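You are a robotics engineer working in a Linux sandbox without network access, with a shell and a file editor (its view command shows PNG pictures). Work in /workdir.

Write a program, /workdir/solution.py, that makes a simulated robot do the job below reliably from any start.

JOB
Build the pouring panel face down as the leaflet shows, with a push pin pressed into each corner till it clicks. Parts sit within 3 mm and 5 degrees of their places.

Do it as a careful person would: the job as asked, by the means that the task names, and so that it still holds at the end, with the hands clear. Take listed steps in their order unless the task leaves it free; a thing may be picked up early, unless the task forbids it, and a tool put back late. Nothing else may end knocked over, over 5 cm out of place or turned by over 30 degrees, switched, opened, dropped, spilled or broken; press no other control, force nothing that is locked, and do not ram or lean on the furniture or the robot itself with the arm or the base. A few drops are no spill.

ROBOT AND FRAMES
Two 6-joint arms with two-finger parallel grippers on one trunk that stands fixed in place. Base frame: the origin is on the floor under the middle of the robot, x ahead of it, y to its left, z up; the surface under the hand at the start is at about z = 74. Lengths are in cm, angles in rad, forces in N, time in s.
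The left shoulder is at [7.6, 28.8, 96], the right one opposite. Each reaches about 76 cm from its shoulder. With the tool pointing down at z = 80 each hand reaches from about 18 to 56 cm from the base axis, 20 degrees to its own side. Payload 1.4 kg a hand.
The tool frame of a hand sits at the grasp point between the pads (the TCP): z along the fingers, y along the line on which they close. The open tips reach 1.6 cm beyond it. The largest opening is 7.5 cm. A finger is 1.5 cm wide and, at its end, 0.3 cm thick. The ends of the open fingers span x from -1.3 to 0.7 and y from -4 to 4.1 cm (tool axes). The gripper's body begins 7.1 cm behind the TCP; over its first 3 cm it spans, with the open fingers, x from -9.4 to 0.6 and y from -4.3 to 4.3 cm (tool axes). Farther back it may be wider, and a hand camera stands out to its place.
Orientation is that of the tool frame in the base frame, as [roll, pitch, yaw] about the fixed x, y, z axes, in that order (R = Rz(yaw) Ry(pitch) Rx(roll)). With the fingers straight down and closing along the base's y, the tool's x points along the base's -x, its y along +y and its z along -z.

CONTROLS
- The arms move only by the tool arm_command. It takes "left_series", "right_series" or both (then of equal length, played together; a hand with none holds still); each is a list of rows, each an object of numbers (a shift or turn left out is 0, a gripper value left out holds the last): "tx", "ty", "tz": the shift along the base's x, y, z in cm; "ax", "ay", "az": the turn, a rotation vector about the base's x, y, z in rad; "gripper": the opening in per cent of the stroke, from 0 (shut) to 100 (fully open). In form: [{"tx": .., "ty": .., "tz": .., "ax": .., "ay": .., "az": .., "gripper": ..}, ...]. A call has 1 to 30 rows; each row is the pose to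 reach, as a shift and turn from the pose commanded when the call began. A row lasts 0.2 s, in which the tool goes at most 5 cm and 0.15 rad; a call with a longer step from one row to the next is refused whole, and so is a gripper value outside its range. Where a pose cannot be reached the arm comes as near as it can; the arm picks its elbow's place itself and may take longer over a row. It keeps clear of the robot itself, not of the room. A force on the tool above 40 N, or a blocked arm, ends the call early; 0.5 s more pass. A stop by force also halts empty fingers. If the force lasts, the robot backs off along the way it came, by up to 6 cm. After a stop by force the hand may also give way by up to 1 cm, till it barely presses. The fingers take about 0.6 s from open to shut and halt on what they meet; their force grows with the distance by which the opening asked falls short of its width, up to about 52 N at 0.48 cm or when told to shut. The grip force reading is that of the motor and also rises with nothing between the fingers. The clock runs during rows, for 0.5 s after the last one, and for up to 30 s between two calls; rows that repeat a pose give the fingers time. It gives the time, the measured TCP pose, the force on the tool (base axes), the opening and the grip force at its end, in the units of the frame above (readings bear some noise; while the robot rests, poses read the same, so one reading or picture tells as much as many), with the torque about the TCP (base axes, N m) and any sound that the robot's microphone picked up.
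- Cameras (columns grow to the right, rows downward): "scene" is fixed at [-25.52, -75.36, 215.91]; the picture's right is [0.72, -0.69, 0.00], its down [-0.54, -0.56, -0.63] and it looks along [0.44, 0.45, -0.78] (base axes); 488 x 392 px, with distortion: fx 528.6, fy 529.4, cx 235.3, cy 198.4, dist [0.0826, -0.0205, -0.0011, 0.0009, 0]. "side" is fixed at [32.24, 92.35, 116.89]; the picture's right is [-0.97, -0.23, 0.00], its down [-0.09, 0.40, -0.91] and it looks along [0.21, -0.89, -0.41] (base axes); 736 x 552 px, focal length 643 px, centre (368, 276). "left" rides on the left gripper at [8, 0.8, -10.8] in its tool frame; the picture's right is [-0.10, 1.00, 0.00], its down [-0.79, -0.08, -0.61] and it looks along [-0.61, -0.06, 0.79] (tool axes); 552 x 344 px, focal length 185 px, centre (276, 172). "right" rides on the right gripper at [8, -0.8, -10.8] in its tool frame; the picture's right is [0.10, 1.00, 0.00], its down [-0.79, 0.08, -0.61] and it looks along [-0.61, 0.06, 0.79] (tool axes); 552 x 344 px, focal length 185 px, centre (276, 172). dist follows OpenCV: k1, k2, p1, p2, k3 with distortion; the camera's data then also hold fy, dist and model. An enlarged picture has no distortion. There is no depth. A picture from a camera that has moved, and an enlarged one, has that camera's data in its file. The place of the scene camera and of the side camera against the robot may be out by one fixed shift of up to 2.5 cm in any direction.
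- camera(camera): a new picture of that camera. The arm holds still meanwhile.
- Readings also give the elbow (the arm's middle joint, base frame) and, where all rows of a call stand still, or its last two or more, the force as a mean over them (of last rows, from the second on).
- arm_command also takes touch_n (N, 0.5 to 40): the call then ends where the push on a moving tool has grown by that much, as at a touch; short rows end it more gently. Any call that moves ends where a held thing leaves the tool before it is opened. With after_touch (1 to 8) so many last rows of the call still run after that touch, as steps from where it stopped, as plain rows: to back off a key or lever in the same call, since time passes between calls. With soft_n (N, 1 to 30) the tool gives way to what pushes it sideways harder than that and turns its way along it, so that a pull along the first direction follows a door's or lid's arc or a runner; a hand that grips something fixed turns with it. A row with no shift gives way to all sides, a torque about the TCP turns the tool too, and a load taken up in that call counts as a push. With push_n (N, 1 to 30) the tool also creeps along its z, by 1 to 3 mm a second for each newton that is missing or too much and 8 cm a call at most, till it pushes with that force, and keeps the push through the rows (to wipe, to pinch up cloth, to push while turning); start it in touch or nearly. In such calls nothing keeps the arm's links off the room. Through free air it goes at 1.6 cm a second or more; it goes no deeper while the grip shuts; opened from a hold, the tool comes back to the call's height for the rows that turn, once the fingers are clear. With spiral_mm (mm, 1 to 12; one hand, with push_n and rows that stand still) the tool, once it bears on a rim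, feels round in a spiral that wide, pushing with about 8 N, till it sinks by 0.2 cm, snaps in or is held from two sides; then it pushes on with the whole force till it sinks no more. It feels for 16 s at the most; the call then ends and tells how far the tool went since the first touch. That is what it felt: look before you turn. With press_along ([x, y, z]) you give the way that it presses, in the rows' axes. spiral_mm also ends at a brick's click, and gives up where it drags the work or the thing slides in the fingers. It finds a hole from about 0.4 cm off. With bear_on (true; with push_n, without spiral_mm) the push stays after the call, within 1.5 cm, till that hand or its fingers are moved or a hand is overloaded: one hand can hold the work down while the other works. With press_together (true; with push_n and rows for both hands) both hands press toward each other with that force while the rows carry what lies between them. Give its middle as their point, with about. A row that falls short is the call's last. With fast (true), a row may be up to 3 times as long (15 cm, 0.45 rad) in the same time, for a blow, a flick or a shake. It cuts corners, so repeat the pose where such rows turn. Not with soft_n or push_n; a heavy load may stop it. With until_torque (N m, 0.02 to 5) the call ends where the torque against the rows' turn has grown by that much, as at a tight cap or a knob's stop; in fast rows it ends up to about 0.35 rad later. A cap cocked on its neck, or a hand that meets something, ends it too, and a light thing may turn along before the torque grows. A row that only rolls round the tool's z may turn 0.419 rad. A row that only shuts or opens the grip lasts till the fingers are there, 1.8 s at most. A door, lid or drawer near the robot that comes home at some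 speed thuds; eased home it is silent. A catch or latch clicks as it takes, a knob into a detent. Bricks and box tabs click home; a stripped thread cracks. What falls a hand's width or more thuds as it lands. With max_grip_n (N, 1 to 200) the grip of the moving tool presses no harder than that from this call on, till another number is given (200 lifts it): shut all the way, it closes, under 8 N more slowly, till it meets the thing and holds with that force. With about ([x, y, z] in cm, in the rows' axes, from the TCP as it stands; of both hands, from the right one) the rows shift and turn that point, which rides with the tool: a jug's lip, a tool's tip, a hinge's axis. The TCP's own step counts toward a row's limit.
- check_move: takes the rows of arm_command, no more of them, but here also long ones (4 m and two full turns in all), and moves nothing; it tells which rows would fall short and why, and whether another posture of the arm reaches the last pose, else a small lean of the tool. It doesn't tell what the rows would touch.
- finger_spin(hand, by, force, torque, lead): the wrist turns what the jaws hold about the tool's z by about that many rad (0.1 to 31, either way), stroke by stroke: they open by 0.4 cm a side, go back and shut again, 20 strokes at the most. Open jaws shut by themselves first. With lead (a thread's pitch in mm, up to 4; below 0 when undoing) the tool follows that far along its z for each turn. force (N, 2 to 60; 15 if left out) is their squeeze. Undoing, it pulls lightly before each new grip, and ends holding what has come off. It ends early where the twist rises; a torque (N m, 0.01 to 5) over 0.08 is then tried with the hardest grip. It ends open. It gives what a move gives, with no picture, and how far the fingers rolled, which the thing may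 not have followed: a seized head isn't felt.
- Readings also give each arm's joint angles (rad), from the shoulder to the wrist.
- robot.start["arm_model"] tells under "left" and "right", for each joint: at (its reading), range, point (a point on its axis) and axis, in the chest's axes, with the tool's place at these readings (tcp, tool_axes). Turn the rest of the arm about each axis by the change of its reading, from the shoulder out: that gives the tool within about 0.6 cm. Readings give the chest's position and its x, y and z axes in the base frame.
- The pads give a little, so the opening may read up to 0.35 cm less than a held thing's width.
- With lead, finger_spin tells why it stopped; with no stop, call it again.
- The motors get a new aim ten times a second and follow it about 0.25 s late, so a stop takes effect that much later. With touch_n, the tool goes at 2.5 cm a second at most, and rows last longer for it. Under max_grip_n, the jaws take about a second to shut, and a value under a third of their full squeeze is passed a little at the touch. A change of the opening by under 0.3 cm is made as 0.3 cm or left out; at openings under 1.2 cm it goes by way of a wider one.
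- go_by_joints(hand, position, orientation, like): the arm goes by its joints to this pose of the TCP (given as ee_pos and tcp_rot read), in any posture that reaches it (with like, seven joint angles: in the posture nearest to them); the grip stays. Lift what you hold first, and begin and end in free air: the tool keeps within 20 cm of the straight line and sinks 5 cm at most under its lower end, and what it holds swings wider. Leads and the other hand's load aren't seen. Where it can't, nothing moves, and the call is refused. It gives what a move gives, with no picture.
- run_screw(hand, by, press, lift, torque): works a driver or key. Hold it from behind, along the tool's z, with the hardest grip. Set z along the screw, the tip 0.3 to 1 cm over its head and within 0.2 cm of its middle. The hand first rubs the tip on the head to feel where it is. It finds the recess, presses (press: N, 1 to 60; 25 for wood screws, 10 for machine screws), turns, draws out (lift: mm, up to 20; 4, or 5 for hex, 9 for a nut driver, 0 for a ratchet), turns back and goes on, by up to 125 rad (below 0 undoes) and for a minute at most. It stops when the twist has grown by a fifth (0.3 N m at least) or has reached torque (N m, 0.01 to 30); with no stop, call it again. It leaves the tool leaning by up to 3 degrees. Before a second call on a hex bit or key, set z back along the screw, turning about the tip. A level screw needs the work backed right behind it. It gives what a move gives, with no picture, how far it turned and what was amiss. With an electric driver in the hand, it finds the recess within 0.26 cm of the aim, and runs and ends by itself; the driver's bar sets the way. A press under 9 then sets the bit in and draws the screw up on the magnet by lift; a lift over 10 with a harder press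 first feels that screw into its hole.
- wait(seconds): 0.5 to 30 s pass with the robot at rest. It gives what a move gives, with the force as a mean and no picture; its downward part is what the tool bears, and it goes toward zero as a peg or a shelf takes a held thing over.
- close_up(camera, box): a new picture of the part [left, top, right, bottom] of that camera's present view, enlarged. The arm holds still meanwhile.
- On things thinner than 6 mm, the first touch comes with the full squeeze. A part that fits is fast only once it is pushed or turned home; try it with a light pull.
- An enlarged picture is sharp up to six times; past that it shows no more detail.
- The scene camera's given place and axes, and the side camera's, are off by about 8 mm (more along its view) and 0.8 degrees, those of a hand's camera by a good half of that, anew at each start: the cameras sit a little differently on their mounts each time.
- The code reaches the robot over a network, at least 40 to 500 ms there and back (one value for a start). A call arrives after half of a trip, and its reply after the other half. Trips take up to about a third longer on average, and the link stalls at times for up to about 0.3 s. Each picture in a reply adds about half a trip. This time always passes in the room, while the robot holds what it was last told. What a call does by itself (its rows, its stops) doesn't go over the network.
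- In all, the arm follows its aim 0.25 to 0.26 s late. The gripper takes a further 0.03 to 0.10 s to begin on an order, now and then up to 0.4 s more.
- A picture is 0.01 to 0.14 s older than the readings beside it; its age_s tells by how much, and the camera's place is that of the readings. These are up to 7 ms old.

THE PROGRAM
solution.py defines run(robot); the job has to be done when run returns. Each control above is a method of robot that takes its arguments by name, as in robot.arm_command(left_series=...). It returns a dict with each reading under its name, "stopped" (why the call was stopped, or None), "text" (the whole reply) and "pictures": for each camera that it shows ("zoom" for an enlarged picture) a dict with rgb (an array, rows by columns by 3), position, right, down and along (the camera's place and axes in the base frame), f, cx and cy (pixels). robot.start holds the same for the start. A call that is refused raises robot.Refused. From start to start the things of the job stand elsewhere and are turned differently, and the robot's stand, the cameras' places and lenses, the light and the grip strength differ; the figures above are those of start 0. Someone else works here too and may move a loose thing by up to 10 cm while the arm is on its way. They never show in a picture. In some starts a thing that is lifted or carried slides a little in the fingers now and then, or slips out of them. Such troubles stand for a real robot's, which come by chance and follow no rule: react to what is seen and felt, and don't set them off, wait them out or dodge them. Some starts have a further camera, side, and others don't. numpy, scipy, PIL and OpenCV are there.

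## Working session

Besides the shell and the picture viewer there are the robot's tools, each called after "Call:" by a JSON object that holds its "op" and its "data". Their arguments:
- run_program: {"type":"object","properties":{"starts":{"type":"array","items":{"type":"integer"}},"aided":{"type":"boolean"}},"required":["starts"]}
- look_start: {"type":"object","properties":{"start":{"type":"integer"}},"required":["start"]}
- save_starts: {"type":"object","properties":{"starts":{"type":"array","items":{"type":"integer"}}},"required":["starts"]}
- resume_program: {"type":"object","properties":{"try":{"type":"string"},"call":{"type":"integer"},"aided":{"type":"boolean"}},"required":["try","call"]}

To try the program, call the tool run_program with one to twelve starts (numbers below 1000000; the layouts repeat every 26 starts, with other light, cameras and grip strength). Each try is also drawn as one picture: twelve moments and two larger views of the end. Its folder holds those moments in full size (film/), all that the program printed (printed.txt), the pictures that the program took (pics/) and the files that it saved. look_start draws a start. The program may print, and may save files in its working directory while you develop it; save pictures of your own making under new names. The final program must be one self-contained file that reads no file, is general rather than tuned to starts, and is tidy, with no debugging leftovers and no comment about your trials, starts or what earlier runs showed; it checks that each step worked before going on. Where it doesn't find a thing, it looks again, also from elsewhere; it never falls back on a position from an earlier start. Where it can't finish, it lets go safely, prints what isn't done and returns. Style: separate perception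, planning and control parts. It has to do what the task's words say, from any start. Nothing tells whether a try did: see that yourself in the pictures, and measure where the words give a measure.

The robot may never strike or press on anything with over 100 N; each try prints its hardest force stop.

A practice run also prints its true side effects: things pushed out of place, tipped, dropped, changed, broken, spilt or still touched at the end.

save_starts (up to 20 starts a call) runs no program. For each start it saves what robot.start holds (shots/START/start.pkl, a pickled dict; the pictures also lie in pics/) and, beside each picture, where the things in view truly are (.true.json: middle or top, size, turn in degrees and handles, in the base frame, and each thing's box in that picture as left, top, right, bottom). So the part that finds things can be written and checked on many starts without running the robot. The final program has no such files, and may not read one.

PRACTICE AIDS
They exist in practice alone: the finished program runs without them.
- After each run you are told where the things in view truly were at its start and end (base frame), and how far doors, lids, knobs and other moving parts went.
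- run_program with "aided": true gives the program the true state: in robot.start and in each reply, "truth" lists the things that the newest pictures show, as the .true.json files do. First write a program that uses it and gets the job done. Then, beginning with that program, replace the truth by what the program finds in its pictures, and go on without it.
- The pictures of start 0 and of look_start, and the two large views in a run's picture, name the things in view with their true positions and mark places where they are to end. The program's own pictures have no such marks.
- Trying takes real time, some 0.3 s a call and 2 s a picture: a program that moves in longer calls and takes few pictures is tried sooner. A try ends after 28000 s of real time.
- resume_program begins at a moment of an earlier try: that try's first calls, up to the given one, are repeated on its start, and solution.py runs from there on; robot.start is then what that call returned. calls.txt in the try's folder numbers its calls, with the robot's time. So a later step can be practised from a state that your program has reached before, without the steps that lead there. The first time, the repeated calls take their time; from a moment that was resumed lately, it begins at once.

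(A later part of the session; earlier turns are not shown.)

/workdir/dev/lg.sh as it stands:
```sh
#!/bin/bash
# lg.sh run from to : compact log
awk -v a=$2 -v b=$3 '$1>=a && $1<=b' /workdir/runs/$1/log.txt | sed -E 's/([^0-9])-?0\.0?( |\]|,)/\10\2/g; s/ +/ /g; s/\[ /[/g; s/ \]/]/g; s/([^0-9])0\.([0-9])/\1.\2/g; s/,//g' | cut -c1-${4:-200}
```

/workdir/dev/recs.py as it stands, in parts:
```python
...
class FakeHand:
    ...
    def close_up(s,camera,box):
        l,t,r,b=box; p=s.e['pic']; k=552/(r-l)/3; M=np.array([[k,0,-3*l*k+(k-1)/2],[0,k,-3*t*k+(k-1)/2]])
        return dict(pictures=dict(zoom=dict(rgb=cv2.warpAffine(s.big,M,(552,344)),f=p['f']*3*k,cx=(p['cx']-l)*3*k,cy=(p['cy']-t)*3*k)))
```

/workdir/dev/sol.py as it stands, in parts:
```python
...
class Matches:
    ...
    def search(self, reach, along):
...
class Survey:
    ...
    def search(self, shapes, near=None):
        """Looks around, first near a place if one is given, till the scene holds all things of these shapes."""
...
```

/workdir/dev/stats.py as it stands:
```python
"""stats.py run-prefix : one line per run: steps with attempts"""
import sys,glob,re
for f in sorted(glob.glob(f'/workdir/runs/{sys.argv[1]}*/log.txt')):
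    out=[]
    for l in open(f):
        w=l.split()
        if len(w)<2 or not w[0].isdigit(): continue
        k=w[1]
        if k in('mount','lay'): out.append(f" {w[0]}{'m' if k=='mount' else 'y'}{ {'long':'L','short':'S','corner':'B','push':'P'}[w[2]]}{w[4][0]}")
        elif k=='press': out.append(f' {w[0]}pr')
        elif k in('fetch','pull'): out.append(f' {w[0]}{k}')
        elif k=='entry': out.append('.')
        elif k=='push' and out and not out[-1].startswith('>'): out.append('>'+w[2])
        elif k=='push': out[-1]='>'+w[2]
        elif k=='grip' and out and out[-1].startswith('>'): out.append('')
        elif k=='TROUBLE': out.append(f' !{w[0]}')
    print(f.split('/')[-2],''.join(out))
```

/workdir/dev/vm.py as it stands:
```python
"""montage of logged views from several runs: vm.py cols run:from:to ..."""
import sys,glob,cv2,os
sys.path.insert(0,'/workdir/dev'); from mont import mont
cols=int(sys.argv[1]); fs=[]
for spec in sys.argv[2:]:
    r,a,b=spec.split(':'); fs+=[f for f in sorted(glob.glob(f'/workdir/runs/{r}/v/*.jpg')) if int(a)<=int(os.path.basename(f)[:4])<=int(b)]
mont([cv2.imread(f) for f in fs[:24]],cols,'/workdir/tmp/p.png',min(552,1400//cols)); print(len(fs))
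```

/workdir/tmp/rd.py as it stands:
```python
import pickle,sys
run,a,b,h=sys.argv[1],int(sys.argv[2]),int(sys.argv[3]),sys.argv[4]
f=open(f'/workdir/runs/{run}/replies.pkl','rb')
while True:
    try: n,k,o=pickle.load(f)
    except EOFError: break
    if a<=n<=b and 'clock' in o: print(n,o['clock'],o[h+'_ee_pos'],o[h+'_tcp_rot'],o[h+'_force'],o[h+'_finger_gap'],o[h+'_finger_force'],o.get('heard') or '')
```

Call:
{"op": "run_program", "data": {"starts": [208,209,210,211,212,213,214,215,216,217,218,219]}}

```text
start 208: the program ran to its end; ended at 1841 s after 1208 calls; force stops 0; side effects: none; picture: runs/054_start208/film.png
truly, at the start (base frame, cm): long bar middle [48.2, 25.6, 75.0], turned -2.0 degrees; short bar middle [46.8, -15.7, 75.0], turned -10.0 degrees; long bar middle [31.2, 22.4, 75.0], turned -84.0 degrees; short bar middle [42.4, -22.8, 75.0], turned 173.0 degrees; corner block middle [40.2, 48.9, 74.9], turned -85.0 degrees; corner block middle [48.1, 35.8, 74.9], turned 115.0 degrees; corner block middle [40.4, -34.1, 74.9], turned 173.0 degrees; corner block middle [63.6, -6.9, 74.9], turned -136.0 degrees; blue push pin middle [80.3, -24.5, 75.2], turned 36.0 degrees; blue push pin middle [49.7, -37.0, 75.2], turned -102.0 degrees; blue push pin middle [62.1, -37.1, 75.2], turned -127.0 degrees; blue push pin middle [50.1, -29.1, 75.2], turned -92.0 degrees; birch panel middle [47.0, 7.0, 75.9], turned -90.0 degrees
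truly, at the end (base frame, cm): long bar middle [56.2, 7.0, 75.9], turned -90.0 degrees; short bar middle [47.3, -4.6, 75.9], turned 0.0 degrees; long bar middle [38.2, 6.9, 75.9], turned 90.0 degrees; short bar middle [47.1, 18.5, 75.9], turned -180.0 degrees; corner block middle [54.5, 17.0, 76.4], turned 0.0 degrees; corner block middle [39.7, 16.7, 76.4], turned 90.0 degrees; corner block middle [39.9, -3.1, 76.4], turned -180.0 degrees; corner block middle [54.7, -2.9, 76.4], turned -90.0 degrees; blue push pin middle [56.1, 18.5, 78.4], turned 161.0 degrees; blue push pin middle [56.3, -4.5, 78.4], turned -176.0 degrees; blue push pin middle [38.3, -4.7, 78.4], turned -105.0 degrees; blue push pin middle [38.2, 18.4, 78.4], turned -127.0 degrees
LEFT {} real 1267 troubles ['987:the fingers have not got the pin', '991:a push pin is not to be seen on ', '996:a push pin is not where it was']

start 209: the program ran to its end; ended at 1351 s after 1046 calls; force stops 0; side effects: none; picture: runs/054_start209/film.png
truly, at the start (base frame, cm): long bar middle [48.4, 22.4, 75.0], turned -1.0 degrees; short bar middle [46.9, -17.4, 75.0], turned 0.0 degrees; long bar middle [51.5, 27.5, 75.0], turned 4.0 degrees; short bar middle [45.7, -40.9, 75.0], turned 173.0 degrees; corner block middle [33.3, 48.3, 74.9], turned 162.0 degrees; corner block middle [42.6, 38.5, 74.9], turned 29.0 degrees; corner block middle [36.9, -29.3, 74.9], turned -94.0 degrees; corner block middle [46.3, -23.4, 74.9], turned 91.0 degrees; blue push pin middle [64.7, -9.6, 75.2], turned 160.0 degrees; blue push pin middle [31.9, -20.0, 75.2], turned 172.0 degrees; blue push pin middle [55.0, -26.6, 75.2], turned -48.0 degrees; blue push pin middle [65.9, -35.1, 75.2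], turned 6.0 degrees; birch panel middle [47.0, 2.0, 75.9], turned -90.0 degrees
truly, at the end (base frame, cm): long bar middle [37.7, 1.7, 75.9], turned -89.0 degrees; short bar middle [46.8, -9.7, 75.9], turned 1.0 degrees; long bar middle [55.7, 1.9, 75.9], turned -89.0 degrees; short bar middle [46.6, 13.3, 75.9], turned 0.0 degrees; corner block middle [53.9, 11.8, 76.4], turned 0.0 degrees; corner block middle [39.2, 11.7, 76.4], turned 90.0 degrees; corner block middle [54.1, -8.0, 76.4], turned -90.0 degrees; corner block middle [39.4, -8.1, 76.4], turned -179.0 degrees; blue push pin middle [55.7, -9.6, 78.4], turned 90.0 degrees; blue push pin middle [55.5, 13.4, 78.4], turned -116.0 degrees; blue push pin middle [37.6, 13.2, 78.4], turned -87.0 degrees; blue push pin middle [37.8, -9.8, 78.4], turned -11.0 degrees
LEFT {} real 964 troubles ['453:the short bar does not go on its', '615:a corner block is not where it w']

start 210: the program ran to its end; ended at 1919 s after 1326 calls; force stops 0; side effects: none; picture: runs/054_start210/film.png
truly, at the start (base frame, cm): long bar middle [51.4, 27.4, 75.0], turned 4.0 degrees; short bar middle [43.9, -14.9, 75.0], turned 0.0 degrees; long bar middle [44.1, 32.9, 75.0], turned 3.0 degrees; short bar middle [47.9, -32.2, 75.0], turned 64.0 degrees; corner block middle [61.6, 40.9, 74.9], turned -149.0 degrees; corner block middle [43.6, 54.8, 74.9], turned 65.0 degrees; corner block middle [33.6, -28.7, 74.9], turned 109.0 degrees; corner block middle [65.9, -42.2, 74.9], turned 102.0 degrees; blue push pin middle [71.1, -16.2, 75.2], turned -154.0 degrees; blue push pin middle [63.9, -2.4, 75.2], turned 150.0 degrees; blue push pin middle [72.2, -22.4, 75.2], turned -144.0 degrees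; blue push pin middle [58.4, -38.5, 75.2], turned -99.0 degrees; birch panel middle [47.0, 7.0, 75.9], turned -90.0 degrees
truly, at the end (base frame, cm): long bar middle [55.9, 7.1, 75.9], turned -90.0 degrees; short bar middle [46.9, -4.4, 75.9], turned -1.0 degrees; long bar middle [38.0, 7.2, 75.9], turned -90.0 degrees; short bar middle [47.1, 18.6, 75.9], turned 180.0 degrees; corner block middle [39.5, -2.7, 76.4], turned 180.0 degrees; corner block middle [54.4, 17.0, 76.4], turned 0.0 degrees; corner block middle [54.2, -2.9, 76.4], turned -91.0 degrees; corner block middle [39.7, 17.0, 76.4], turned 89.0 degrees; blue push pin middle [38.1, 18.7, 78.4], turned 25.0 degrees; blue push pin middle [56.0, 18.6, 78.4], turned 67.0 degrees; blue push pin middle [55.8, -4.4, 78.4], turned -87.0 degrees; blue push pin middle [37.9, -4.3, 78.4], turned 135.0 degrees
LEFT {} real 1281 troubles ['425:a short bar is not where it was', '659:a corner block is not where it w', '920:the push pin is not to be seen i', '1073:a push pin is not to be seen on ', '1115:a push pin is not where it was', '1227:the push pin does not go on its ']

start 211: the program ran to its end; ended at 1287 s after 922 calls; force stops 0; side effects: none; picture: runs/054_start211/film.png
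truly, at the start (base frame, cm): long bar middle [47.0, 37.5, 75.0], turned 0.0 degrees; short bar middle [47.7, -7.9, 75.0], turned 24.0 degrees; long bar middle [43.0, 47.0, 75.0], turned 6.0 degrees; short bar middle [29.6, 3.4, 75.0], turned 98.0 degrees; corner block middle [33.6, 61.1, 74.9], turned 40.0 degrees; corner block middle [31.4, 30.9, 74.9], turned -123.0 degrees; corner block middle [69.7, -4.2, 74.9], turned -180.0 degrees; corner block middle [58.6, -30.4, 74.9], turned 6.0 degrees; blue push pin middle [66.0, 19.6, 75.2], turned 145.0 degrees; blue push pin middle [68.4, -21.0, 75.2], turned -72.0 degrees; blue push pin middle [50.8, -21.4, 75.2], turned -67.0 degrees; blue push pin middle [39.5, -24.9, 75.2], turned 146.0 degrees; birch panel middle [47.0, 17.0, 75.9], turned -90.0 degrees
truly, at the end (base frame, cm): long bar middle [38.1, 17.0, 75.9], turned -90.0 degrees; short bar middle [47.0, 5.4, 75.9], turned 0.0 degrees; long bar middle [56.0, 16.9, 75.9], turned -90.0 degrees; short bar middle [47.1, 28.5, 75.9], turned 180.0 degrees; corner block middle [54.4, 7.0, 76.4], turned -90.0 degrees; corner block middle [39.7, 26.9, 76.4], turned 90.0 degrees; corner block middle [54.5, 26.8, 76.4], turned -1.0 degrees; corner block middle [39.7, 7.1, 76.4], turned 180.0 degrees; blue push pin middle [56.1, 28.4, 78.4], turned -176.0 degrees; blue push pin middle [55.9, 5.4, 78.4], turned -156.0 degrees; blue push pin middle [38.0, 5.5, 78.4], turned 163.0 degrees; blue push pin middle [38.2, 28.5, 78.4], turned -158.0 degrees
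LEFT {} real 871 troubles []

start 212: the program ran to its end; ended at 1503 s after 863 calls; force stops 0; side effects: none; picture: runs/054_start212/film.png
truly, at the start (base frame, cm): long bar middle [39.5, 32.9, 75.0], turned -1.0 degrees; short bar middle [40.1, -9.3, 75.0], turned -4.0 degrees; long bar middle [47.7, 40.0, 75.0], turned -168.0 degrees; short bar middle [41.1, -15.1, 75.0], turned 1.0 degrees; corner block middle [56.4, 50.3, 74.9], turned 140.0 degrees; corner block middle [29.3, 56.9, 74.9], turned -168.0 degrees; corner block middle [41.8, -28.8, 74.9], turned 16.0 degrees; corner block middle [52.6, -33.5, 74.9], turned 76.0 degrees; blue push pin middle [37.8, -6.6, 75.2], turned -104.0 degrees; blue push pin middle [53.5, -23.0, 75.4], turned 163.0 degrees; blue push pin middle [56.7, -2.4, 75.2], turned 166.0 degrees; blue push pin middle [69.8, -22.9, 75.2], turned -9.0 degrees; birch panel middle [42.0, 12.0, 75.9], turned -90.0 degrees
truly, at the end (base frame, cm): long bar middle [51.1, 11.9, 75.9], turned -90.0 degrees; short bar middle [42.1, 23.5, 75.9], turned 0.0 degrees; long bar middle [33.2, 12.0, 75.9], turned 90.0 degrees; short bar middle [42.1, 0.4, 75.9], turned 0.0 degrees; corner block middle [34.8, 21.9, 76.4], turned 90.0 degrees; corner block middle [49.5, 21.9, 76.4], turned 0.0 degrees; corner block middle [34.7, 2.0, 76.4], turned 180.0 degrees; corner block middle [49.5, 2.1, 76.4], turned -91.0 degrees; blue push pin middle [33.2, 23.4, 78.5], turned -31.0 degrees; blue push pin middle [33.2, 0.5, 78.4], turned -103.0 degrees; blue push pin middle [51.1, 23.4, 78.4], turned -134.0 degrees; blue push pin middle [51.1, 0.4, 78.4], turned -133.0 degrees
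LEFT {} real 965 troubles []

start 213: the program ran to its end; ended at 1311 s after 897 calls; force stops 0; side effects: none; picture: runs/054_start213/film.png
truly, at the start (base frame, cm): long bar middle [56.7, 43.8, 75.0], turned -84.0 degrees; short bar middle [28.6, -16.7, 75.0], turned -90.0 degrees; long bar middle [34.0, 60.4, 75.0], turned 76.0 degrees; short bar middle [34.2, -1.5, 75.0], turned 2.0 degrees; corner block middle [44.0, 61.9, 74.9], turned 126.0 degrees; corner block middle [37.1, 39.8, 74.9], turned -66.0 degrees; corner block middle [35.6, -17.8, 74.9], turned -165.0 degrees; corner block middle [45.4, -11.8, 74.9], turned 158.0 degrees; blue push pin middle [50.9, -12.1, 75.2], turned 169.0 degrees; blue push pin middle [61.0, 18.9, 75.2], turned 15.0 degrees; blue push pin middle [45.0, -27.9, 75.2], turned -143.0 degrees; blue push pin middle [62.8, 0.9, 75.2], turned -147.0 degrees; birch panel middle [42.0, 17.0, 75.9], turned -90.0 degrees
truly, at the end (base frame, cm): long bar middle [33.0, 17.1, 75.9], turned 90.0 degrees; short bar middle [41.9, 5.5, 75.9], turned 0.0 degrees; long bar middle [50.9, 17.0, 75.9], turned -90.0 degrees; short bar middle [42.0, 28.6, 75.9], turned 0.0 degrees; corner block middle [49.4, 7.1, 76.4], turned -90.0 degrees; corner block middle [49.3, 26.9, 76.4], turned 1.0 degrees; corner block middle [34.6, 7.1, 76.4], turned 180.0 degrees; corner block middle [34.7, 27.0, 76.4], turned 91.0 degrees; blue push pin middle [51.0, 28.5, 78.4], turned 93.0 degrees; blue push pin middle [33.1, 5.5, 78.4], turned -116.0 degrees; blue push pin middle [33.1, 28.5, 78.4], turned -135.0 degrees; blue push pin middle [50.9, 5.5, 78.4], turned -145.0 degrees
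LEFT {} real 874 troubles ['413:a corner block is not where it w', '859:a push pin is not to be seen on ']

start 214: the program ran to its end; ended at 1540 s after 961 calls; force stops 0; side effects: none; picture: runs/054_start214/film.png
truly, at the start (base frame, cm): long bar middle [31.6, 60.3, 75.0], turned 78.0 degrees; short bar middle [32.7, -29.9, 75.0], turned 147.0 degrees; long bar middle [44.9, 38.4, 75.0], turned -23.0 degrees; short bar middle [40.7, -10.2, 75.0], turned 61.0 degrees; corner block middle [57.1, 59.2, 74.9], turned 114.0 degrees; corner block middle [22.4, 37.9, 74.9], turned 79.0 degrees; corner block middle [29.3, -6.5, 74.9], turned -178.0 degrees; corner block middle [47.3, -28.0, 74.9], turned 61.0 degrees; blue push pin middle [56.4, 3.8, 75.2], turned 71.0 degrees; blue push pin middle [55.8, 15.7, 75.2], turned 120.0 degrees; blue push pin middle [60.4, -13.9, 75.2], turned -166.0 degrees; blue push pin middle [55.1, -22.0, 75.2], turned 26.0 degrees; birch panel middle [37.0, 17.0, 75.9], turned -90.0 degrees
truly, at the end (base frame, cm): long bar middle [27.9, 17.3, 75.9], turned -91.0 degrees; short bar middle [36.8, 5.7, 75.9], turned 179.0 degrees; long bar middle [45.9, 17.1, 75.9], turned -91.0 degrees; short bar middle [37.1, 28.8, 75.9], turned 179.0 degrees; corner block middle [44.4, 27.1, 76.4], turned 0.0 degrees; corner block middle [29.6, 27.3, 76.4], turned 90.0 degrees; corner block middle [44.1, 7.3, 76.4], turned -91.0 degrees; corner block middle [29.5, 7.3, 76.4], turned 179.0 degrees; blue push pin middle [46.0, 28.6, 78.4], turned -155.0 degrees; blue push pin middle [28.1, 28.8, 78.4], turned -135.0 degrees; blue push pin middle [45.8, 5.6, 78.4], turned -157.0 degrees; blue push pin middle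 [27.9, 5.8, 78.4], turned 85.0 degrees; birch panel middle [36.9, 17.2, 75.9], turned -91.0 degrees
LEFT {} real 982 troubles ['402:a corner block is not where it w']

start 215: the program ran to its end; ended at 1348 s after 1005 calls; force stops 0; side effects: none; picture: runs/054_start215/film.png
truly, at the start (base frame, cm): long bar middle [40.6, 32.5, 75.0], turned -177.0 degrees; short bar middle [32.9, -9.5, 75.0], turned 1.0 degrees; long bar middle [37.5, 42.7, 75.0], turned -11.0 degrees; short bar middle [34.5, -14.8, 75.0], turned -1.0 degrees; corner block middle [29.5, 54.5, 74.9], turned 65.0 degrees; corner block middle [39.5, 54.9, 74.9], turned -14.0 degrees; corner block middle [37.6, -31.3, 74.9], turned -41.0 degrees; corner block middle [24.2, -21.0, 74.9], turned -94.0 degrees; blue push pin middle [40.3, -4.4, 75.3], turned -38.0 degrees; blue push pin middle [57.0, 1.9, 75.2], turned -94.0 degrees; blue push pin middle [52.2, 12.4, 75.2], turned -137.0 degrees; blue push pin middle [55.9, -17.5, 75.2], turned -120.0 degrees; birch panel middle [37.0, 12.0, 75.9], turned -90.0 degrees
truly, at the end (base frame, cm): long bar middle [28.0, 12.3, 75.9], turned 89.0 degrees; short bar middle [37.2, 23.6, 75.9], turned -1.0 degrees; long bar middle [45.9, 12.0, 75.9], turned -91.0 degrees; short bar middle [36.8, 0.6, 75.9], turned -1.0 degrees; corner block middle [44.5, 21.9, 76.4], turned -1.0 degrees; corner block middle [44.1, 2.1, 76.4], turned -93.0 degrees; corner block middle [29.7, 22.1, 76.4], turned 88.0 degrees; corner block middle [29.5, 2.3, 76.4], turned 179.0 degrees; blue push pin middle [28.2, 23.8, 78.4], turned -126.0 degrees; blue push pin middle [46.1, 23.5, 78.4], turned -142.0 degrees; blue push pin middle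 [45.7, 0.5, 78.4], turned -8.0 degrees; blue push pin middle [27.8, 0.8, 78.4], turned -26.0 degrees
LEFT {} real 973 troubles ['327:a corner block is not where it w', '697:a push pin is not to be seen on ', '701:a push pin does not sit right']

start 216: the program ran to its end; ended at 1275 s after 908 calls; force stops 1, the hardest at 40 N; side effects: none; picture: runs/054_start216/film.png
truly, at the start (base frame, cm): long bar middle [50.2, 34.1, 75.0], turned -2.0 degrees; short bar middle [60.3, 9.4, 75.0], turned -95.0 degrees; long bar middle [24.0, 44.7, 75.0], turned -86.0 degrees; short bar middle [41.9, -16.9, 75.0], turned -1.0 degrees; corner block middle [41.3, 43.1, 74.9], turned -98.0 degrees; corner block middle [61.5, 44.6, 74.9], turned 57.0 degrees; corner block middle [50.0, -10.0, 74.9], turned -95.0 degrees; corner block middle [29.0, -34.1, 74.9], turned -101.0 degrees; blue push pin middle [25.1, -2.6, 75.2], turned -126.0 degrees; blue push pin middle [63.2, -22.3, 75.2], turned 9.0 degrees; blue push pin middle [45.2, -34.8, 75.2], turned 178.0 degrees; blue push pin middle [26.1, -8.5, 75.2], turned 76.0 degrees; birch panel middle [42.0, 12.0, 75.9], turned -90.0 degrees
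truly, at the end (base frame, cm): long bar middle [51.0, 12.1, 75.9], turned -91.0 degrees; short bar middle [42.1, 23.8, 75.9], turned 179.0 degrees; long bar middle [33.0, 12.4, 75.9], turned 89.0 degrees; short bar middle [41.8, 0.8, 75.9], turned -1.0 degrees; corner block middle [49.2, 2.3, 76.4], turned -91.0 degrees; corner block middle [49.5, 22.1, 76.4], turned -1.0 degrees; corner block middle [34.5, 2.5, 76.4], turned 179.0 degrees; corner block middle [34.7, 22.3, 76.4], turned 88.0 degrees; blue push pin middle [32.9, 0.9, 78.4], turned -77.0 degrees; blue push pin middle [50.8, 0.7, 78.4], turned -151.0 degrees; blue push pin middle [51.1, 23.7, 78.4], turned -142.0 degrees; blue push pin middle [33.2, 23.9, 78.4], turned -166.0 degrees
LEFT {} real 882 troubles ['320:the left arm was stopped: stoppe']

start 217: the program ran to its end; ended at 1737 s after 1224 calls; force stops 0; side effects: none; picture: runs/054_start217/film.png
truly, at the start (base frame, cm): long bar middle [57.8, 28.4, 75.0], turned 14.0 degrees; short bar middle [45.1, -12.1, 75.0], turned -1.0 degrees; long bar middle [33.0, 39.9, 75.0], turned -95.0 degrees; short bar middle [45.6, -22.4, 75.0], turned 5.0 degrees; corner block middle [57.0, 41.5, 74.9], turned 160.0 degrees; corner block middle [44.0, 40.2, 74.9], turned 158.0 degrees; corner block middle [42.8, -31.0, 74.9], turned 75.0 degrees; corner block middle [34.0, -40.9, 74.9], turned 101.0 degrees; blue push pin middle [30.9, -13.4, 75.2], turned -169.0 degrees; blue push pin middle [76.8, -21.1, 75.2], turned -26.0 degrees; blue push pin middle [66.9, -2.5, 75.2], turned -8.0 degrees; blue push pin middle [68.7, -25.7, 75.2], turned -101.0 degrees; birch panel middle [47.0, 7.0, 75.9], turned -90.0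 degrees
truly, at the end (base frame, cm): long bar middle [56.1, 7.2, 75.9], turned -89.0 degrees; short bar middle [47.2, -4.5, 75.9], turned 1.0 degrees; long bar middle [38.1, 7.0, 75.9], turned 91.0 degrees; short bar middle [47.0, 18.5, 75.9], turned 1.0 degrees; corner block middle [39.6, 16.9, 76.4], turned 91.0 degrees; corner block middle [54.4, 17.0, 76.4], turned 0.0 degrees; corner block middle [54.5, -2.8, 76.4], turned -89.0 degrees; corner block middle [39.8, -2.9, 76.4], turned -179.0 degrees; blue push pin middle [38.0, 18.5, 78.4], turned 15.0 degrees; blue push pin middle [38.3, -4.5, 78.5], turned 162.0 degrees; blue push pin middle [56.0, 18.6, 78.4], turned -177.0 degrees; blue push pin middle [56.2, -4.4, 78.4], turned 176.0 degrees
LEFT {} real 1160 troubles ['913:the fingers have not got the pin', '917:a push pin is not to be seen on ', '920:a push pin is not where it was', '1000:a push pin is not where it was']

start 218: the program ran to its end; ended at 1670 s after 1023 calls; force stops 0; side effects: none; picture: runs/054_start218/film.png
truly, at the start (base frame, cm): long bar middle [47.8, 32.4, 75.0], turned 2.0 degrees; short bar middle [44.4, -5.8, 75.0], turned 8.0 degrees; long bar middle [46.7, 37.1, 75.0], turned 2.0 degrees; short bar middle [71.3, -18.8, 75.0], turned 122.0 degrees; corner block middle [41.4, 44.5, 74.9], turned 34.0 degrees; corner block middle [53.3, 44.0, 74.9], turned 33.0 degrees; corner block middle [35.2, -23.1, 74.9], turned 142.0 degrees; corner block middle [56.4, -37.2, 74.9], turned -102.0 degrees; blue push pin middle [58.5, -10.2, 75.4], turned 119.0 degrees; blue push pin middle [63.8, 14.5, 75.2], turned 152.0 degrees; blue push pin middle [51.3, -12.5, 75.2], turned -45.0 degrees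; blue push pin middle [61.9, 5.1, 75.2], turned 55.0 degrees; birch panel middle [47.0, 12.0, 75.9], turned -90.0 degrees
truly, at the end (base frame, cm): long bar middle [35.2, 11.8, 75.9], turned -90.0 degrees; short bar middle [44.2, 0.3, 75.9], turned 0.0 degrees; long bar middle [53.1, 11.8, 75.9], turned -90.0 degrees; short bar middle [44.2, 23.3, 75.9], turned 180.0 degrees; corner block middle [51.5, 21.6, 76.4], turned -1.0 degrees; corner block middle [36.8, 21.7, 76.4], turned 90.0 degrees; corner block middle [36.8, 1.9, 76.4], turned -180.0 degrees; corner block middle [51.5, 1.8, 76.4], turned -90.0 degrees; blue push pin middle [35.2, 0.2, 78.4], turned -49.0 degrees; blue push pin middle [53.1, 23.2, 78.4], turned -147.0 degrees; blue push pin middle [35.2, 23.3, 78.4], turned -175.0 degrees; blue push pin middle [53.1, 0.2, 78.4], turned 107.0 degrees
LEFT {} real 1023 troubles []

start 219: the program ran to its end; ended at 1558 s after 934 calls; force stops 0; side effects: none; picture: runs/054_start219/film.png
truly, at the start (base frame, cm): long bar middle [43.5, 31.9, 75.0], turned -2.0 degrees; short bar middle [34.1, -9.2, 75.0], turned 170.0 degrees; long bar middle [32.8, 39.1, 75.0], turned -11.0 degrees; short bar middle [26.1, -24.4, 75.0], turned -128.0 degrees; corner block middle [30.1, 51.0, 74.9], turned -61.0 degrees; corner block middle [46.8, 48.0, 74.9], turned 64.0 degrees; corner block middle [65.2, -19.9, 74.9], turned -164.0 degrees; corner block middle [43.5, -21.9, 74.9], turned 77.0 degrees; blue push pin middle [54.2, 12.1, 75.2], turned 175.0 degrees; blue push pin middle [45.8, -35.8, 75.2], turned -154.0 degrees; blue push pin middle [59.4, -10.0, 75.2], turned -79.0 degrees; blue push pin middle [55.4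, -27.5, 75.2], turned -121.0 degrees; birch panel middle [37.0, 12.0, 75.9], turned -90.0 degrees
truly, at the end (base frame, cm): long bar middle [46.1, 11.9, 75.9], turned -91.0 degrees; short bar middle [37.3, 23.6, 75.9], turned 179.0 degrees; long bar middle [28.2, 12.2, 75.9], turned -91.0 degrees; short bar middle [36.9, 0.5, 75.9], turned 179.0 degrees; corner block middle [44.4, 2.0, 76.4], turned -91.0 degrees; corner block middle [29.9, 22.1, 76.4], turned 89.0 degrees; corner block middle [44.7, 21.9, 76.4], turned -2.0 degrees; corner block middle [29.6, 2.2, 76.4], turned 178.0 degrees; blue push pin middle [28.0, 0.7, 78.4], turned 77.0 degrees; blue push pin middle [46.3, 23.4, 78.4], turned -127.0 degrees; blue push pin middle [28.4, 23.7, 78.4], turned -114.0 degrees; blue push pin middle [45.9, 0.4, 78.4], turned 129.0 degrees
LEFT {} real 988 troubles []
```

```bash
cd /workdir; python3 dev/stats.py 054 | sed 's/054_start//' | cut -c1-420; dev/lg.sh 054_start208 930 1000 190; echo; dev/lg.sh 054_start217 860 925 190
```

```text
208  106fetch 165fetch 221fetch 261yLr 288mLl. 332mLl. 383mSr. 424yPr 451yBr 478mSl. 519mBl. 572mBr. 627mBl. 680mBr. 731mPl. 752pr>8>17 800yPr 830mPr. 852pr>8>22>17 920yPr 947mPr. 969pr !987 988pr !991 !996 1033yPl 1059mPl. 1082pr>8>17 1130yPr 1158mPr. 1178pr>8>17
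209  105mLl. 158mLl. 214mSr. 260yPr 293yPr 319mSr..... !453 454ySr 484mSl. 527mBr. 577mBl. !615 642mBr. 694mBl. 742mPl. 762pr>8>17 812mPr. 844pr>8>22 904mPr. 924pr>8>17 975mPr. 1011pr>8>22
210  106fetch 144ySr 171mLl. 226mLl.. 310mSr. 354yBr 383yPr 410yPr !425 447fetch 506ySr 539yPr 573mSl. 624mBl. !659 680mBr. 726mBl. 770mBr. 824mPl. 846pr>8>17 900mPl. !920 921yPl 949mPl. 970pr>8>17 1022yPr 1051mPr. !1073 1077pr>8>17 !1115 1130mPr..... !1227 1228yPr 1256mPr. 1283pr>8>17
211  101mLl. 146mLl. 196mSl.. 263yPr 292yPl 325yBr 352mSr. 411mBl. 456mBl. 507mBl. 556mBr. 609mPl. 630pr>8>22 677mPr. 704pr>8>22 759mPr. 780pr>8>22 834yPr 863mPr. 886pr>8>22
212  100mLl. 146mLl. 191mSr. 237yPl 266yPr 295mSl. 340mBl. 394mBr. 443mBr. 497mBl. 543mPl. 567pr>8>17 619mPr. 651pr>8>17 700mPr. 720pr>8>22 775yPr 802mPr. 823pr>8>22
213  107mLl. 166mLl. 218mSl. 261yPl 290mSl. 331mBl. 382mBl. !413 441yBr 468mBl. 516mBr. 566mPl. 587pr>8>17 636mPl.. 669pr>8>17 719mPr. 758pr>8>17 809yPl 837mPr. !859 862pr>8>17
214  105mLl. 164mLl.. 234mSr. 282yPl 311yBl 342yPr 373mSl. !402 423mBl. 470mBl. 525mBr. 575mBl. 626mPl. 645pr>8>17 692mPr. 714pr>8>22 776yPl 804mPr. 825pr>8>17 880yPr 909mPl. 930pr>8>17
215  109mLl. 166mLl. 215mSl. 259yPl 286mSr. !327 348mBl. 397mBl. 449mBr. 501mBr. 557mPl. 590pr>8>17 646mPr.. !697 !701 722mPl.. 771pr>8>17 819yPr 847mPr. 869pr>8>13 918yPr 945mPr. 971pr>8>22
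216  117mLl. 163mLl. 212mSr. 262yBl 289yPr !320 344mSl. 391mBl. 445mBl. 499mBr. 546mBr. 599mPr. 630pr>8>17 682mPr. 702pr>8>26>17 770mPr. 803pr>8>17 854mPr. 876pr>8>17
217  107fetch 155fetch 213yLr 242mLl.. 329mLl. 384mSr. 446yPl 477yPr 507mSl. 551mBl. 602mBr. 660mBr. 714mBl. 759mPl. 787pr>8>26>17 855mPr. 890pr>8 !913 914pr !917 !920 945mPr. 966pr>8>17 !1000 1021yPr 1049mPr. 1071pr>8>22 1140yPr 1170mPr. 1193pr>8>17
218  92fetch 148ySr 175mLl. 203pull 249mLl. 308mSr. 350yPl 377yPl 407ySr 441mSl. 484mBl. 534mBr. 584mBr. 640mBl. 689mPr. 715pr>8>17 763mPr. 786pr>8>17 844mPr. 879pr>8>22 934yPr 961mPr. 984pr>8>22
219  102mLl. 159mLl. 212mSl. 260yBr 285mSr. 338mBl. 388mBl. 440mBl. 494mBr. 543mPr. 565pr>8>26>26>17 649yPr 676mPr. 698pr>8>17 756yPr 783mPr. 808pr>8>17 855yPl 883mPl. 903pr>8>17
 931 confirm .96 moved [-.46 -.02 .05 -.01 0 .03]
 931 pick push pin right cost 1.9 from [49. -14. 75.] to [38. 18. 77.] relay False q [1.2 1.01 1.21 .31 2.46 .89]
 933 confirm 1.01 moved [-.07 -.11 -.17 -.01 0 .01]
 935 confirm 1.04 moved [-.01 .06 -.01 -.01 0 0]
 945 grip 1.89 of 2.0 miss [.04 -.01 -.02] z [-.11 .54 -.83] y [.98 .2 0]
 947 load .83/.83/.84 all .83 gap 1.89 slip [-.03 0 .07 .01 -.01 -.01] 
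 947 mount push pin right cost 1.9 from [49. -14. 79.] to [38. 18. 77.] relay False q [1.19 1. 1.23 .29 2.45 .9]
 950 load .69/.71 all .81 gap 1.89 slip [-.01 .01 .04 0 .01 0] panel [-.18 0 .01]
 950 seen [[.14 -.01 6.21]]
 955 load .71/.72 all .79 gap 1.89 slip [-.01 .01 .04 0 .01 0] panel [0 .17 .02]
 955 seen [[.07 -.23 1.7]]
 957 entry [[-.02 0 1.45]] joint 1 way [-.12 -.3 -1.] aside [0 -0 0]
 962 plunged [[.08 .01 .95]]
 963 down [[.1 .03 .87]]
 964 load .69/.71 all .79 gap 1.89 slip [-.03 -.01 .08 0 -.01 0] panel [.04 .05 -.1]
 964 seen [[.12 -.03 .95]]
 969 inspect .73 all .78 off [[.06 -.04 .91]] tilt [-.01 -.01]
 969 press
 969 left q [.33 .5 1.92 .61 1.52 -.15] lean 10
 973 inspect .79 all .79 off [[.06 -.05 .93]] tilt [-.03 -.02]
 986 grip 0 [-.26 .15 1.18]
 987 TROUBLE the fingers have not got the pin to press it
 988 press
 988 left q [.33 .47 1.97 .63 1.78 1.06] lean 15
 991 inspect .00 all .46 off [[-.01 0 .73]] tilt [-.06 .02]
 991 inspect .21 all .50 off [[-.05 .05 1.41]] tilt [.18 -.26]
 991 TROUBLE a push pin is not to be seen on its seat
 996 inspect .00 all .53 off [[.01 .01 .18]] tilt [.01 .04]
 996 inspect .00 all .53 off [[.07 .07 .16]] tilt [-.03 .02]
 996 TROUBLE a push pin is not where it was
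 999 look 0 right [25. 10. 95.] 2 2 4 3 1

 861 load .80/.80 all .83 gap 1.86 slip [-.02 .01 .03 0 0 0] panel [.17 .03 -.01]
 861 seen [[-.15 .11 2.13]]
 875 entry [[-.12 -.23 1.31]] joint 1 way [-.3 -.18 -1.] aside [0 -0 0]
 880 plunged [[-.05 -.1 1.22]]
 882 down [[.21 .09 1.05]]
 883 load .80/.79 all .82 gap 1.86 slip [-.01 .02 .01 0 .01 0] panel [-.01 0 -.03]
 883 seen [[.15 .07 1.09]]
 884 down [[.16 .05 1.0]]
 885 load .80/.80 all .83 gap 1.86 slip [-.01 .02 .01 0 .01 .01] panel [0 -.02 .01]
 885 seen [[.15 .07 .99]]
 890 inspect .78 all .82 off [[.04 .05 .98]] tilt [.01 -.01]
 890 press
 890 right q [.47 1.11 .85 .78 1.59 .08] lean 25
 893 inspect .85 all .80 off [[.01 .05 1.02]] tilt [.01 -.01]
 907 grip 1.82 [.02 .02 .86]
 908 push 4 [-.03 -.01 .76] [-4.1 -2.1 4.8]
 909 push 8 [-.1 -.05 .67] [-.7 -.5 10.6]
 912 grip 0 [.14 .16 1.08]
 913 TROUBLE the fingers have not got the pin to press it
 914 press
 914 right q [.4 1.13 .81 .86 1.17 -.77] lean 30
 917 inspect .00 all .68 off [[.01 0 .9]] tilt [.07 -.02]
 917 inspect .00 all .68 off [[-.07 .18 .84]] tilt [.03 -.04]
 917 TROUBLE a push pin is not to be seen on its seat
 920 inspect .00 all .59 off [[-.01 -.01 -.17]] tilt [-.05 -.05]
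 920 inspect .00 all .59 off [[.01 -.12 .08]] tilt [.03 0]
 920 TROUBLE a push pin is not where it was
 924 look 0 right [48. -8. 99.] 2 2 4 4 1
 924 pick push pin right cost .6 from [50. -28. 75.] to [57. -5. 77.] relay False q [.69 1.18 .89 .8 2.57 1.18]
```

```bash
cd /workdir; python3 dev/vm.py 4 054_start208:955:992 054_start217:880:918
```

```text
12
```

View /workdir/tmp/p.png

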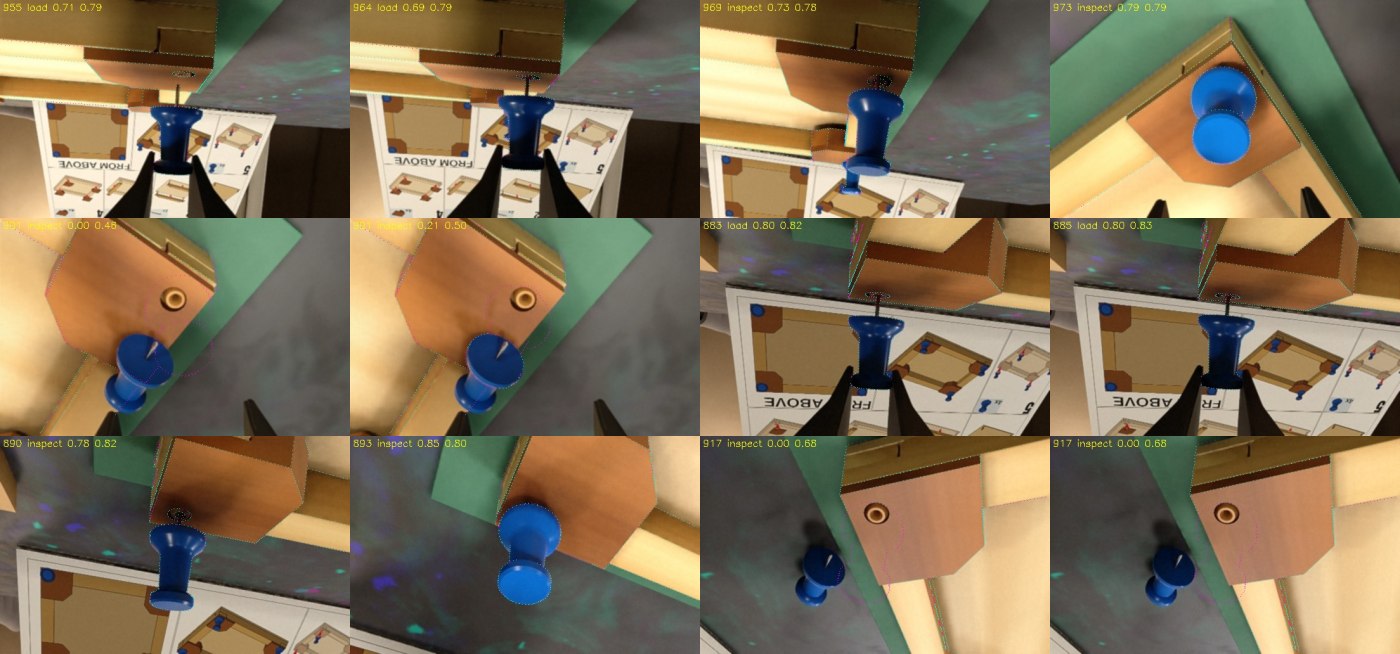

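```bash
cd /workdir; cat > tmp/pin.py <<'E'
import sys,glob,re,numpy as np
rows=[]
def vec(l): return np.array(eval(re.search(r'\[\[.*?\]\]',l).group(0))[0])
for pre in sys.argv[1:]:
  for f in sorted(glob.glob(f'/workdir/runs/{pre}*/log.txt')):
    cur=None
    for l in open(f):
        w=l.split()
        if len(w)<2 or not w[0].isdigit(): continue
        if w[1] in('mount','pick','lay') or (w[1]=='TROUBLE'):
            if cur and w[1]=='TROUBLE': cur['t']+=' !'+w[0]; continue
            if cur: rows.append(cur)
            cur=None
        if w[1]=='mount' and w[2]=='push': cur=dict(t='',id=f"{f.split('/')[-2][:3]}_{f.split('/')[-2][9:]} {w[0]}",z=[],seen=None)
        elif cur and w[1]=='seen': cur['seen']=vec(l)
        elif cur and w[1]=='inspect':
            v=vec(l); tl=np.array([float(x) for x in re.search(r'tilt \[(.*)\]',l).group(1).split()]); cur['z'].append(v[2]); cur['t']+=f' i{w[2][1:]}:{v[2]:.2f}/{np.hypot(*tl)*57:.0f}'
        elif cur and w[1]=='grip': v=[float(x) for x in re.search(r'\[(.*)\]',l).group(1).split()]; cur['t']+=f' g{w[2]}({np.hypot(*v[:2]):.2f},{v[2]:.2f})'
        elif cur and w[1] in('left','right'): cur['t']+=f' L{w[-1]}'
        elif cur and w[1]=='!': cur['t']+=' S' if 'snap' in l else ' ?'
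    if cur: rows.append(cur)
print(len(rows))
z=np.array([r['z'][0] for r in rows if r['z']]); print(np.histogram(z,np.arange(0.6,1.3,0.05))[0])
for r in rows:
    if '!' in r['t'] or r['t'].count(' g')!=2 or (r['z'] and r['z'][0]>0.97): s=r['seen']; print(r['id'],f'{np.hypot(*s[:2]):.2f},{s[2]:.2f}' if s is not None else '',r['t'].replace('0.','.'))
E
python3 tmp/pin.py 046 051 054; python3 tmp/rd.py 054_start208 972 987 left;  python3 tmp/rd.py 054_start217 904 913 right
```

```text
974 1478.5 [37.97, 18.83, 83.36] [-3.108, 0.133, 2.661] [-0.7, 0.7, 2.0] 4.03 0.0 
975 1479.6 [37.96, 18.67, 82.92] [-3.108, 0.129, 2.658] [-0.4, 0.6, 2.1] 4.03 0.1 
976 1480.7 [37.9, 18.77, 82.46] [-3.108, 0.126, 2.657] [-0.4, -0.3, 1.3] 4.03 0.1 
977 1481.8 [37.9, 18.74, 82.08] [-3.108, 0.126, 2.655] [-0.1, 0.0, 0.9] 4.03 0.1 
978 1482.9 [37.66, 18.88, 81.58] [-3.103, 0.112, 2.655] [-2.0, 1.1, 0.1] 4.03 0.0 
979 1484.1 [37.73, 18.84, 81.47] [-3.105, 0.114, 2.655] [-0.8, 0.7, 0.3] 4.03 0.0 
980 1485.2 [38.09, 18.72, 81.22] [-3.107, 0.134, 2.655] [0.6, -0.6, 1.4] 4.03 0.0 
981 1486.4 [37.98, 18.82, 80.79] [-3.105, 0.129, 2.656] [-4.2, 0.8, 2.2] 4.03 0.1 
982 1487.5 [37.92, 18.85, 80.46] [-3.105, 0.122, 2.656] [-0.9, -0.3, 0.7] 4.03 0.1 
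983 1488.7 [38.01, 18.83, 80.28] [-3.105, 0.124, 2.656] [0.6, -0.6, 1.8] 4.03 0.1 
984 1489.8 [38.0, 18.83, 80.28] [-3.105, 0.124, 2.656] [0.6, 0.0, 1.3] 4.03 0.1 
985 1490.9 [37.86, 18.87, 80.21] [-3.105, 0.122, 2.656] [-0.8, -0.4, 1.1] 4.03 0.1 
986 1492.6 [37.66, 19.03, 80.54] [-3.11, 0.117, 2.663] [-0.8, 0.2, 4.4] 0.0 38.0 
987 1494.3 [37.62, 19.07, 80.22] [-3.107, 0.11, 2.663] [-1.3, 0.1, 1.3] 4.0 0.0 
904 1271.9 [56.18, -4.86, 80.41] [3.127, 0.405, -2.768] [0.8, 1.3, 0.0] 4.06 0.0 
905 1272.9 [56.12, -4.77, 80.31] [3.128, 0.407, -2.766] [4.4, 1.4, 0.8] 4.06 0.1 
906 1274.0 [56.09, -4.81, 80.2] [3.126, 0.402, -2.766] [-4.3, -2.4, 0.1] 4.06 0.1 
907 1275.6 [56.13, -4.76, 80.27] [3.122, 0.405, -2.768] [-0.6, -1.0, 2.3] 1.82 51.7 
908 1277.9 [56.01, -4.66, 80.17] [3.122, 0.405, -2.766] [-4.1, -2.1, 4.8] 1.82 52.0 
909 1280.1 [55.93, -4.67, 80.08] [3.124, 0.405, -2.764] [-0.7, -0.5, 10.6] 1.82 52.0 
910 1282.4 [56.05, -4.6, 80.27] [3.125, 0.41, -2.766] [-1.9, -1.6, 1.3] 1.82 51.8 
911 1284.0 [56.01, -4.57, 80.1] [3.123, 0.41, -2.766] [1.9, 1.5, 0.8] 4.03 0.1 
912 1285.7 [56.17, -4.47, 80.48] [3.124, 0.416, -2.767] [-1.4, -0.6, 0.8] 0.0 37.9 
913 1287.5 [56.03, -4.52, 80.22] [3.124, 0.412, -2.767] [0.4, 0.5, 1.2] 4.0 0.0 Traceback (most recent call last):
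  File "/workdir/tmp/pin.py", line 18, in <module>
    elif cur and w[1]=='grip': v=[float(x) for x in re.search(r'\[(.*)\]',l).group(1).split()]; cur['t']+=f' g{w[2]}({np.hypot(*v[:2]):.2f},{v[2]:.2f})'
                                  ~~~~~^^^
ValueError: could not convert string to float: '-0.09]'
```

```bash
cd /workdir; sed -i "s/elif cur and w\[1\]=='grip':/elif cur and w[1]=='grip' and w[3]!='of':/; s/w\[1\] in('mount','pick','lay')/w[1] in('mount','pick','lay','look')/" tmp/pin.py; python3 tmp/pin.py 046 051 054
```

```text
118
[ 1  2  1  0  7 42 39 17  5  0  0  0  0]
046_129 654 0.21,0.94  i.66:.91/1 L15 i.77:.93/1 g1.85(.05,.91) g1.85(.04,.88) g1.85(.13,.70) g2.14(.11,.34) S i.80:.01/2
046_131 571 0.07,0.92  i.78:.92/1 L20 i.57:.88/1 g1.83(.13,.89) g1.86(.06,.54) g1.83(.10,.50) S i.57:-.01/2
046_131 816 0.18,0.97  i.59:1.00/1 L5 i.79:.98/2 g1.77(.16,.82) g1.77(.04,.60) S i.77:.00/2
046_137 704 0.12,0.76  i.73:.61/14 L10 i.26:.84/5 i.78:.57/17 !746
046_137 1009 0.06,0.96  i.68:1.05/2 L5 i.79:.92/2 g1.76(.06,.91) g1.76(.04,.65) S i.81:-.03/1
046_138 566 0.04,1.02  i.77:1.01/1 L5 i.78:.97/1 g1.78(.16,.73) g1.78(.05,.64) S i.80:.00/1
046_140 1000 0.11,0.98  i.74:.98/1 L10 i.84:.96/0 g2.11(.05,.80) g1.8(.02,.67) S i.83:.06/1
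046_142 807 0.05,0.91  i.75:.91/0 L20 i.83:.95/0 g1.82(.03,.97) g2.06(.06,.64) g1.82(.06,.78) S i.82:.00/1
046_144 829 0.05,0.90  i.76:.87/2 L15 i.79:.97/2 g1.86(.08,.78) g1.84(.08,.76) g1.81(.16,.59) g1.81(.24,.62) S i.79:.09/1
046_144 958 0.12,0.92  i.80:1.03/1 L25 i.88:1.01/1 g1.88(.04,.78) g1.89(.03,.76) g1.86(.15,.82) S i.88:.07/2
046_144 1199 0.12,1.05  ? i.00:.53/5 i.03:1.38/5 !1232 i.00:.10/4 i.00:.22/2 !1235
046_146 848 0.01,0.94  i.78:.94/1 L10 i.84:1.00/1 g1.82(.04,.86) g2.05(.04,.57) g1.82(.20,.62) S i.83:.11/1
046_148 733 0.12,0.91  i.68:.91/0 L10 i.78:.91/0 g1.83(.10,.77) g1.8(.16,.76) g1.8(.11,.59) S i.82:.07/1
046_150 782 0.17,0.98  i.67:.98/2 L15 i.82:1.02/2 g1.8(.07,.79) g1.82(.12,.51) S i.73:.16/2
046_151 648 0.02,1.04  i.76:1.03/1 L15 i.78:1.01/1 g1.85(.06,.85) g1.88(.08,.57) g1.85(.14,.76) S i.79:.01/1
051_173 917 0.01,0.96  i.75:.94/1 L20 i.76:.98/1 g2.08(.04,.90) g1.82(.20,.75) ? !978 L25 i.79:.50/1 g1.86(.19,.67) g1.86(.04,.65) g1.86(.21,.64) S i.76:-.09/2
051_178 969 0.16,0.92  i.55:.89/1 L10 i.83:.96/2 g1.83(.02,.82) g1.83(.09,.68) g1.82(.17,.77) S i.81:.10/2
051_178 1091 0.11,0.89  i.37:.89/1 i.38:.88/1 !1117 i.79:.01/1 L5 i.75:.87/2 g1.78(.04,.97) g1.78(.06,.57) S i.71:.08/1
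054_208 830 0.09,0.94  i.71:.92/1 L25 i.82:.94/0 g1.86(.12,.91) g1.83(.13,.71) g1.83(.14,.61) S i.79:.01/1
054_208 947 0.12,0.95  i.73:.91/1 L10 i.79:.93/2 g.0(.30,1.18) !987 L15 i.00:.73/4 i.21:1.41/18 !991 i.00:.18/2 i.00:.16/2 !996
054_210 900 0.11,1.93  !920
054_210 1051 0.10,0.86  i.42:.82/1 i.41:.80/1 !1073 i.68:.02/2 L10 i.73:.84/2 g1.78(.11,.93) g1.78(.08,.53) S i.76:.14/2
054_210 1130 0.38,1.23  !1227
054_212 700 0.07,0.98  i.72:.99/8 L10 i.81:.96/8 g1.8(.06,.81) g1.8(.09,.72) S i.81:.13/2
054_213 719 0.06,1.05  i.76:1.02/1 L10 i.75:.96/1 g2.06(.03,.76) g1.78(.06,.58) S i.76:-.04/1
054_213 837 0.18,0.88  i.45:.90/1 i.50:.89/1 !859 i.80:-.03/1 L10 i.82:.90/1 g1.82(.04,.84) g1.82(.06,.55) S i.81:.06/1
054_215 646 0.08,0.72  i.41:.46/7 i.49:.50/4 !697 i.43:.05/3 i.79:-.17/8 !701
054_215 945 0.04,0.98  i.78:.99/1 L5 i.85:.92/0 g1.82(.11,.74) g1.78(.05,.60) S i.79:.06/2
054_216 682 0.17,0.96  i.74:.97/1 L20 i.82:.93/1 g1.88(.12,.82) g1.86(.05,.73) g1.83(.10,.63) S i.84:.01/1
054_216 770 0.18,0.98  i.63:.98/2 L5 i.79:.81/2 g1.78(.10,.81) g1.78(.01,.59) S i.78:-.08/2
054_217 759 0.05,0.95  i.75:.92/1 L15 i.77:.90/1 g1.82(.10,.83) g1.86(.20,.65) g1.79(.09,.63) S i.78:-.02/0
054_217 855 0.17,0.99  i.78:.98/1 L25 i.85:1.02/1 g1.82(.03,.86) g.0(.21,1.08) !913 L30 i.00:.90/4 i.00:.84/3 !917 i.00:-.17/4 i.00:.08/2 !920
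054_218 689 0.17,0.96  i.81:.99/0 L20 i.81:.98/1 g2.14(.08,.68) g1.82(.08,.86) S i.82:-.02/1
054_218 844 0.02,0.99  i.74:.99/8 L10 i.86:1.00/8 g1.76(.05,.81) g1.76(.00,.56) S i.83:.09/2
054_219 543 0.02,0.97  i.63:.92/1 L10 i.80:.87/1 g1.85(.05,.83) g1.88(.09,.70) g1.82(.11,.81) g1.82(.04,.46) S i.76:.01/1
```

```bash
cd /workdir; cat > solution.py <<'E'
import numpy as np, cv2
def run(robot):
    ims = []
    def shot(tag):
        r = robot.close_up(camera='left', box=[176, 150, 376, 275])
        ims.append(cv2.resize(r['pictures']['zoom']['rgb'][..., ::-1], (460, 287)))
        print(tag, r['left_finger_gap'], [(t['centre'], t['tilt']) for t in r['truth'] if 'pin' in t['name'] and t['centre'][1] > 10 and t['centre'][0] < 45])
    shot('before')
    for g in (45, 38, 32, 26, 20):
        robot.arm_command(left_series=[{'gripper': g}] * 3)
        shot(g)
    cv2.imwrite('/workdir/tmp/p.png', np.vstack([np.hstack(ims[:3]), np.hstack(ims[3:])]))
E
```

```text
(no output)
```

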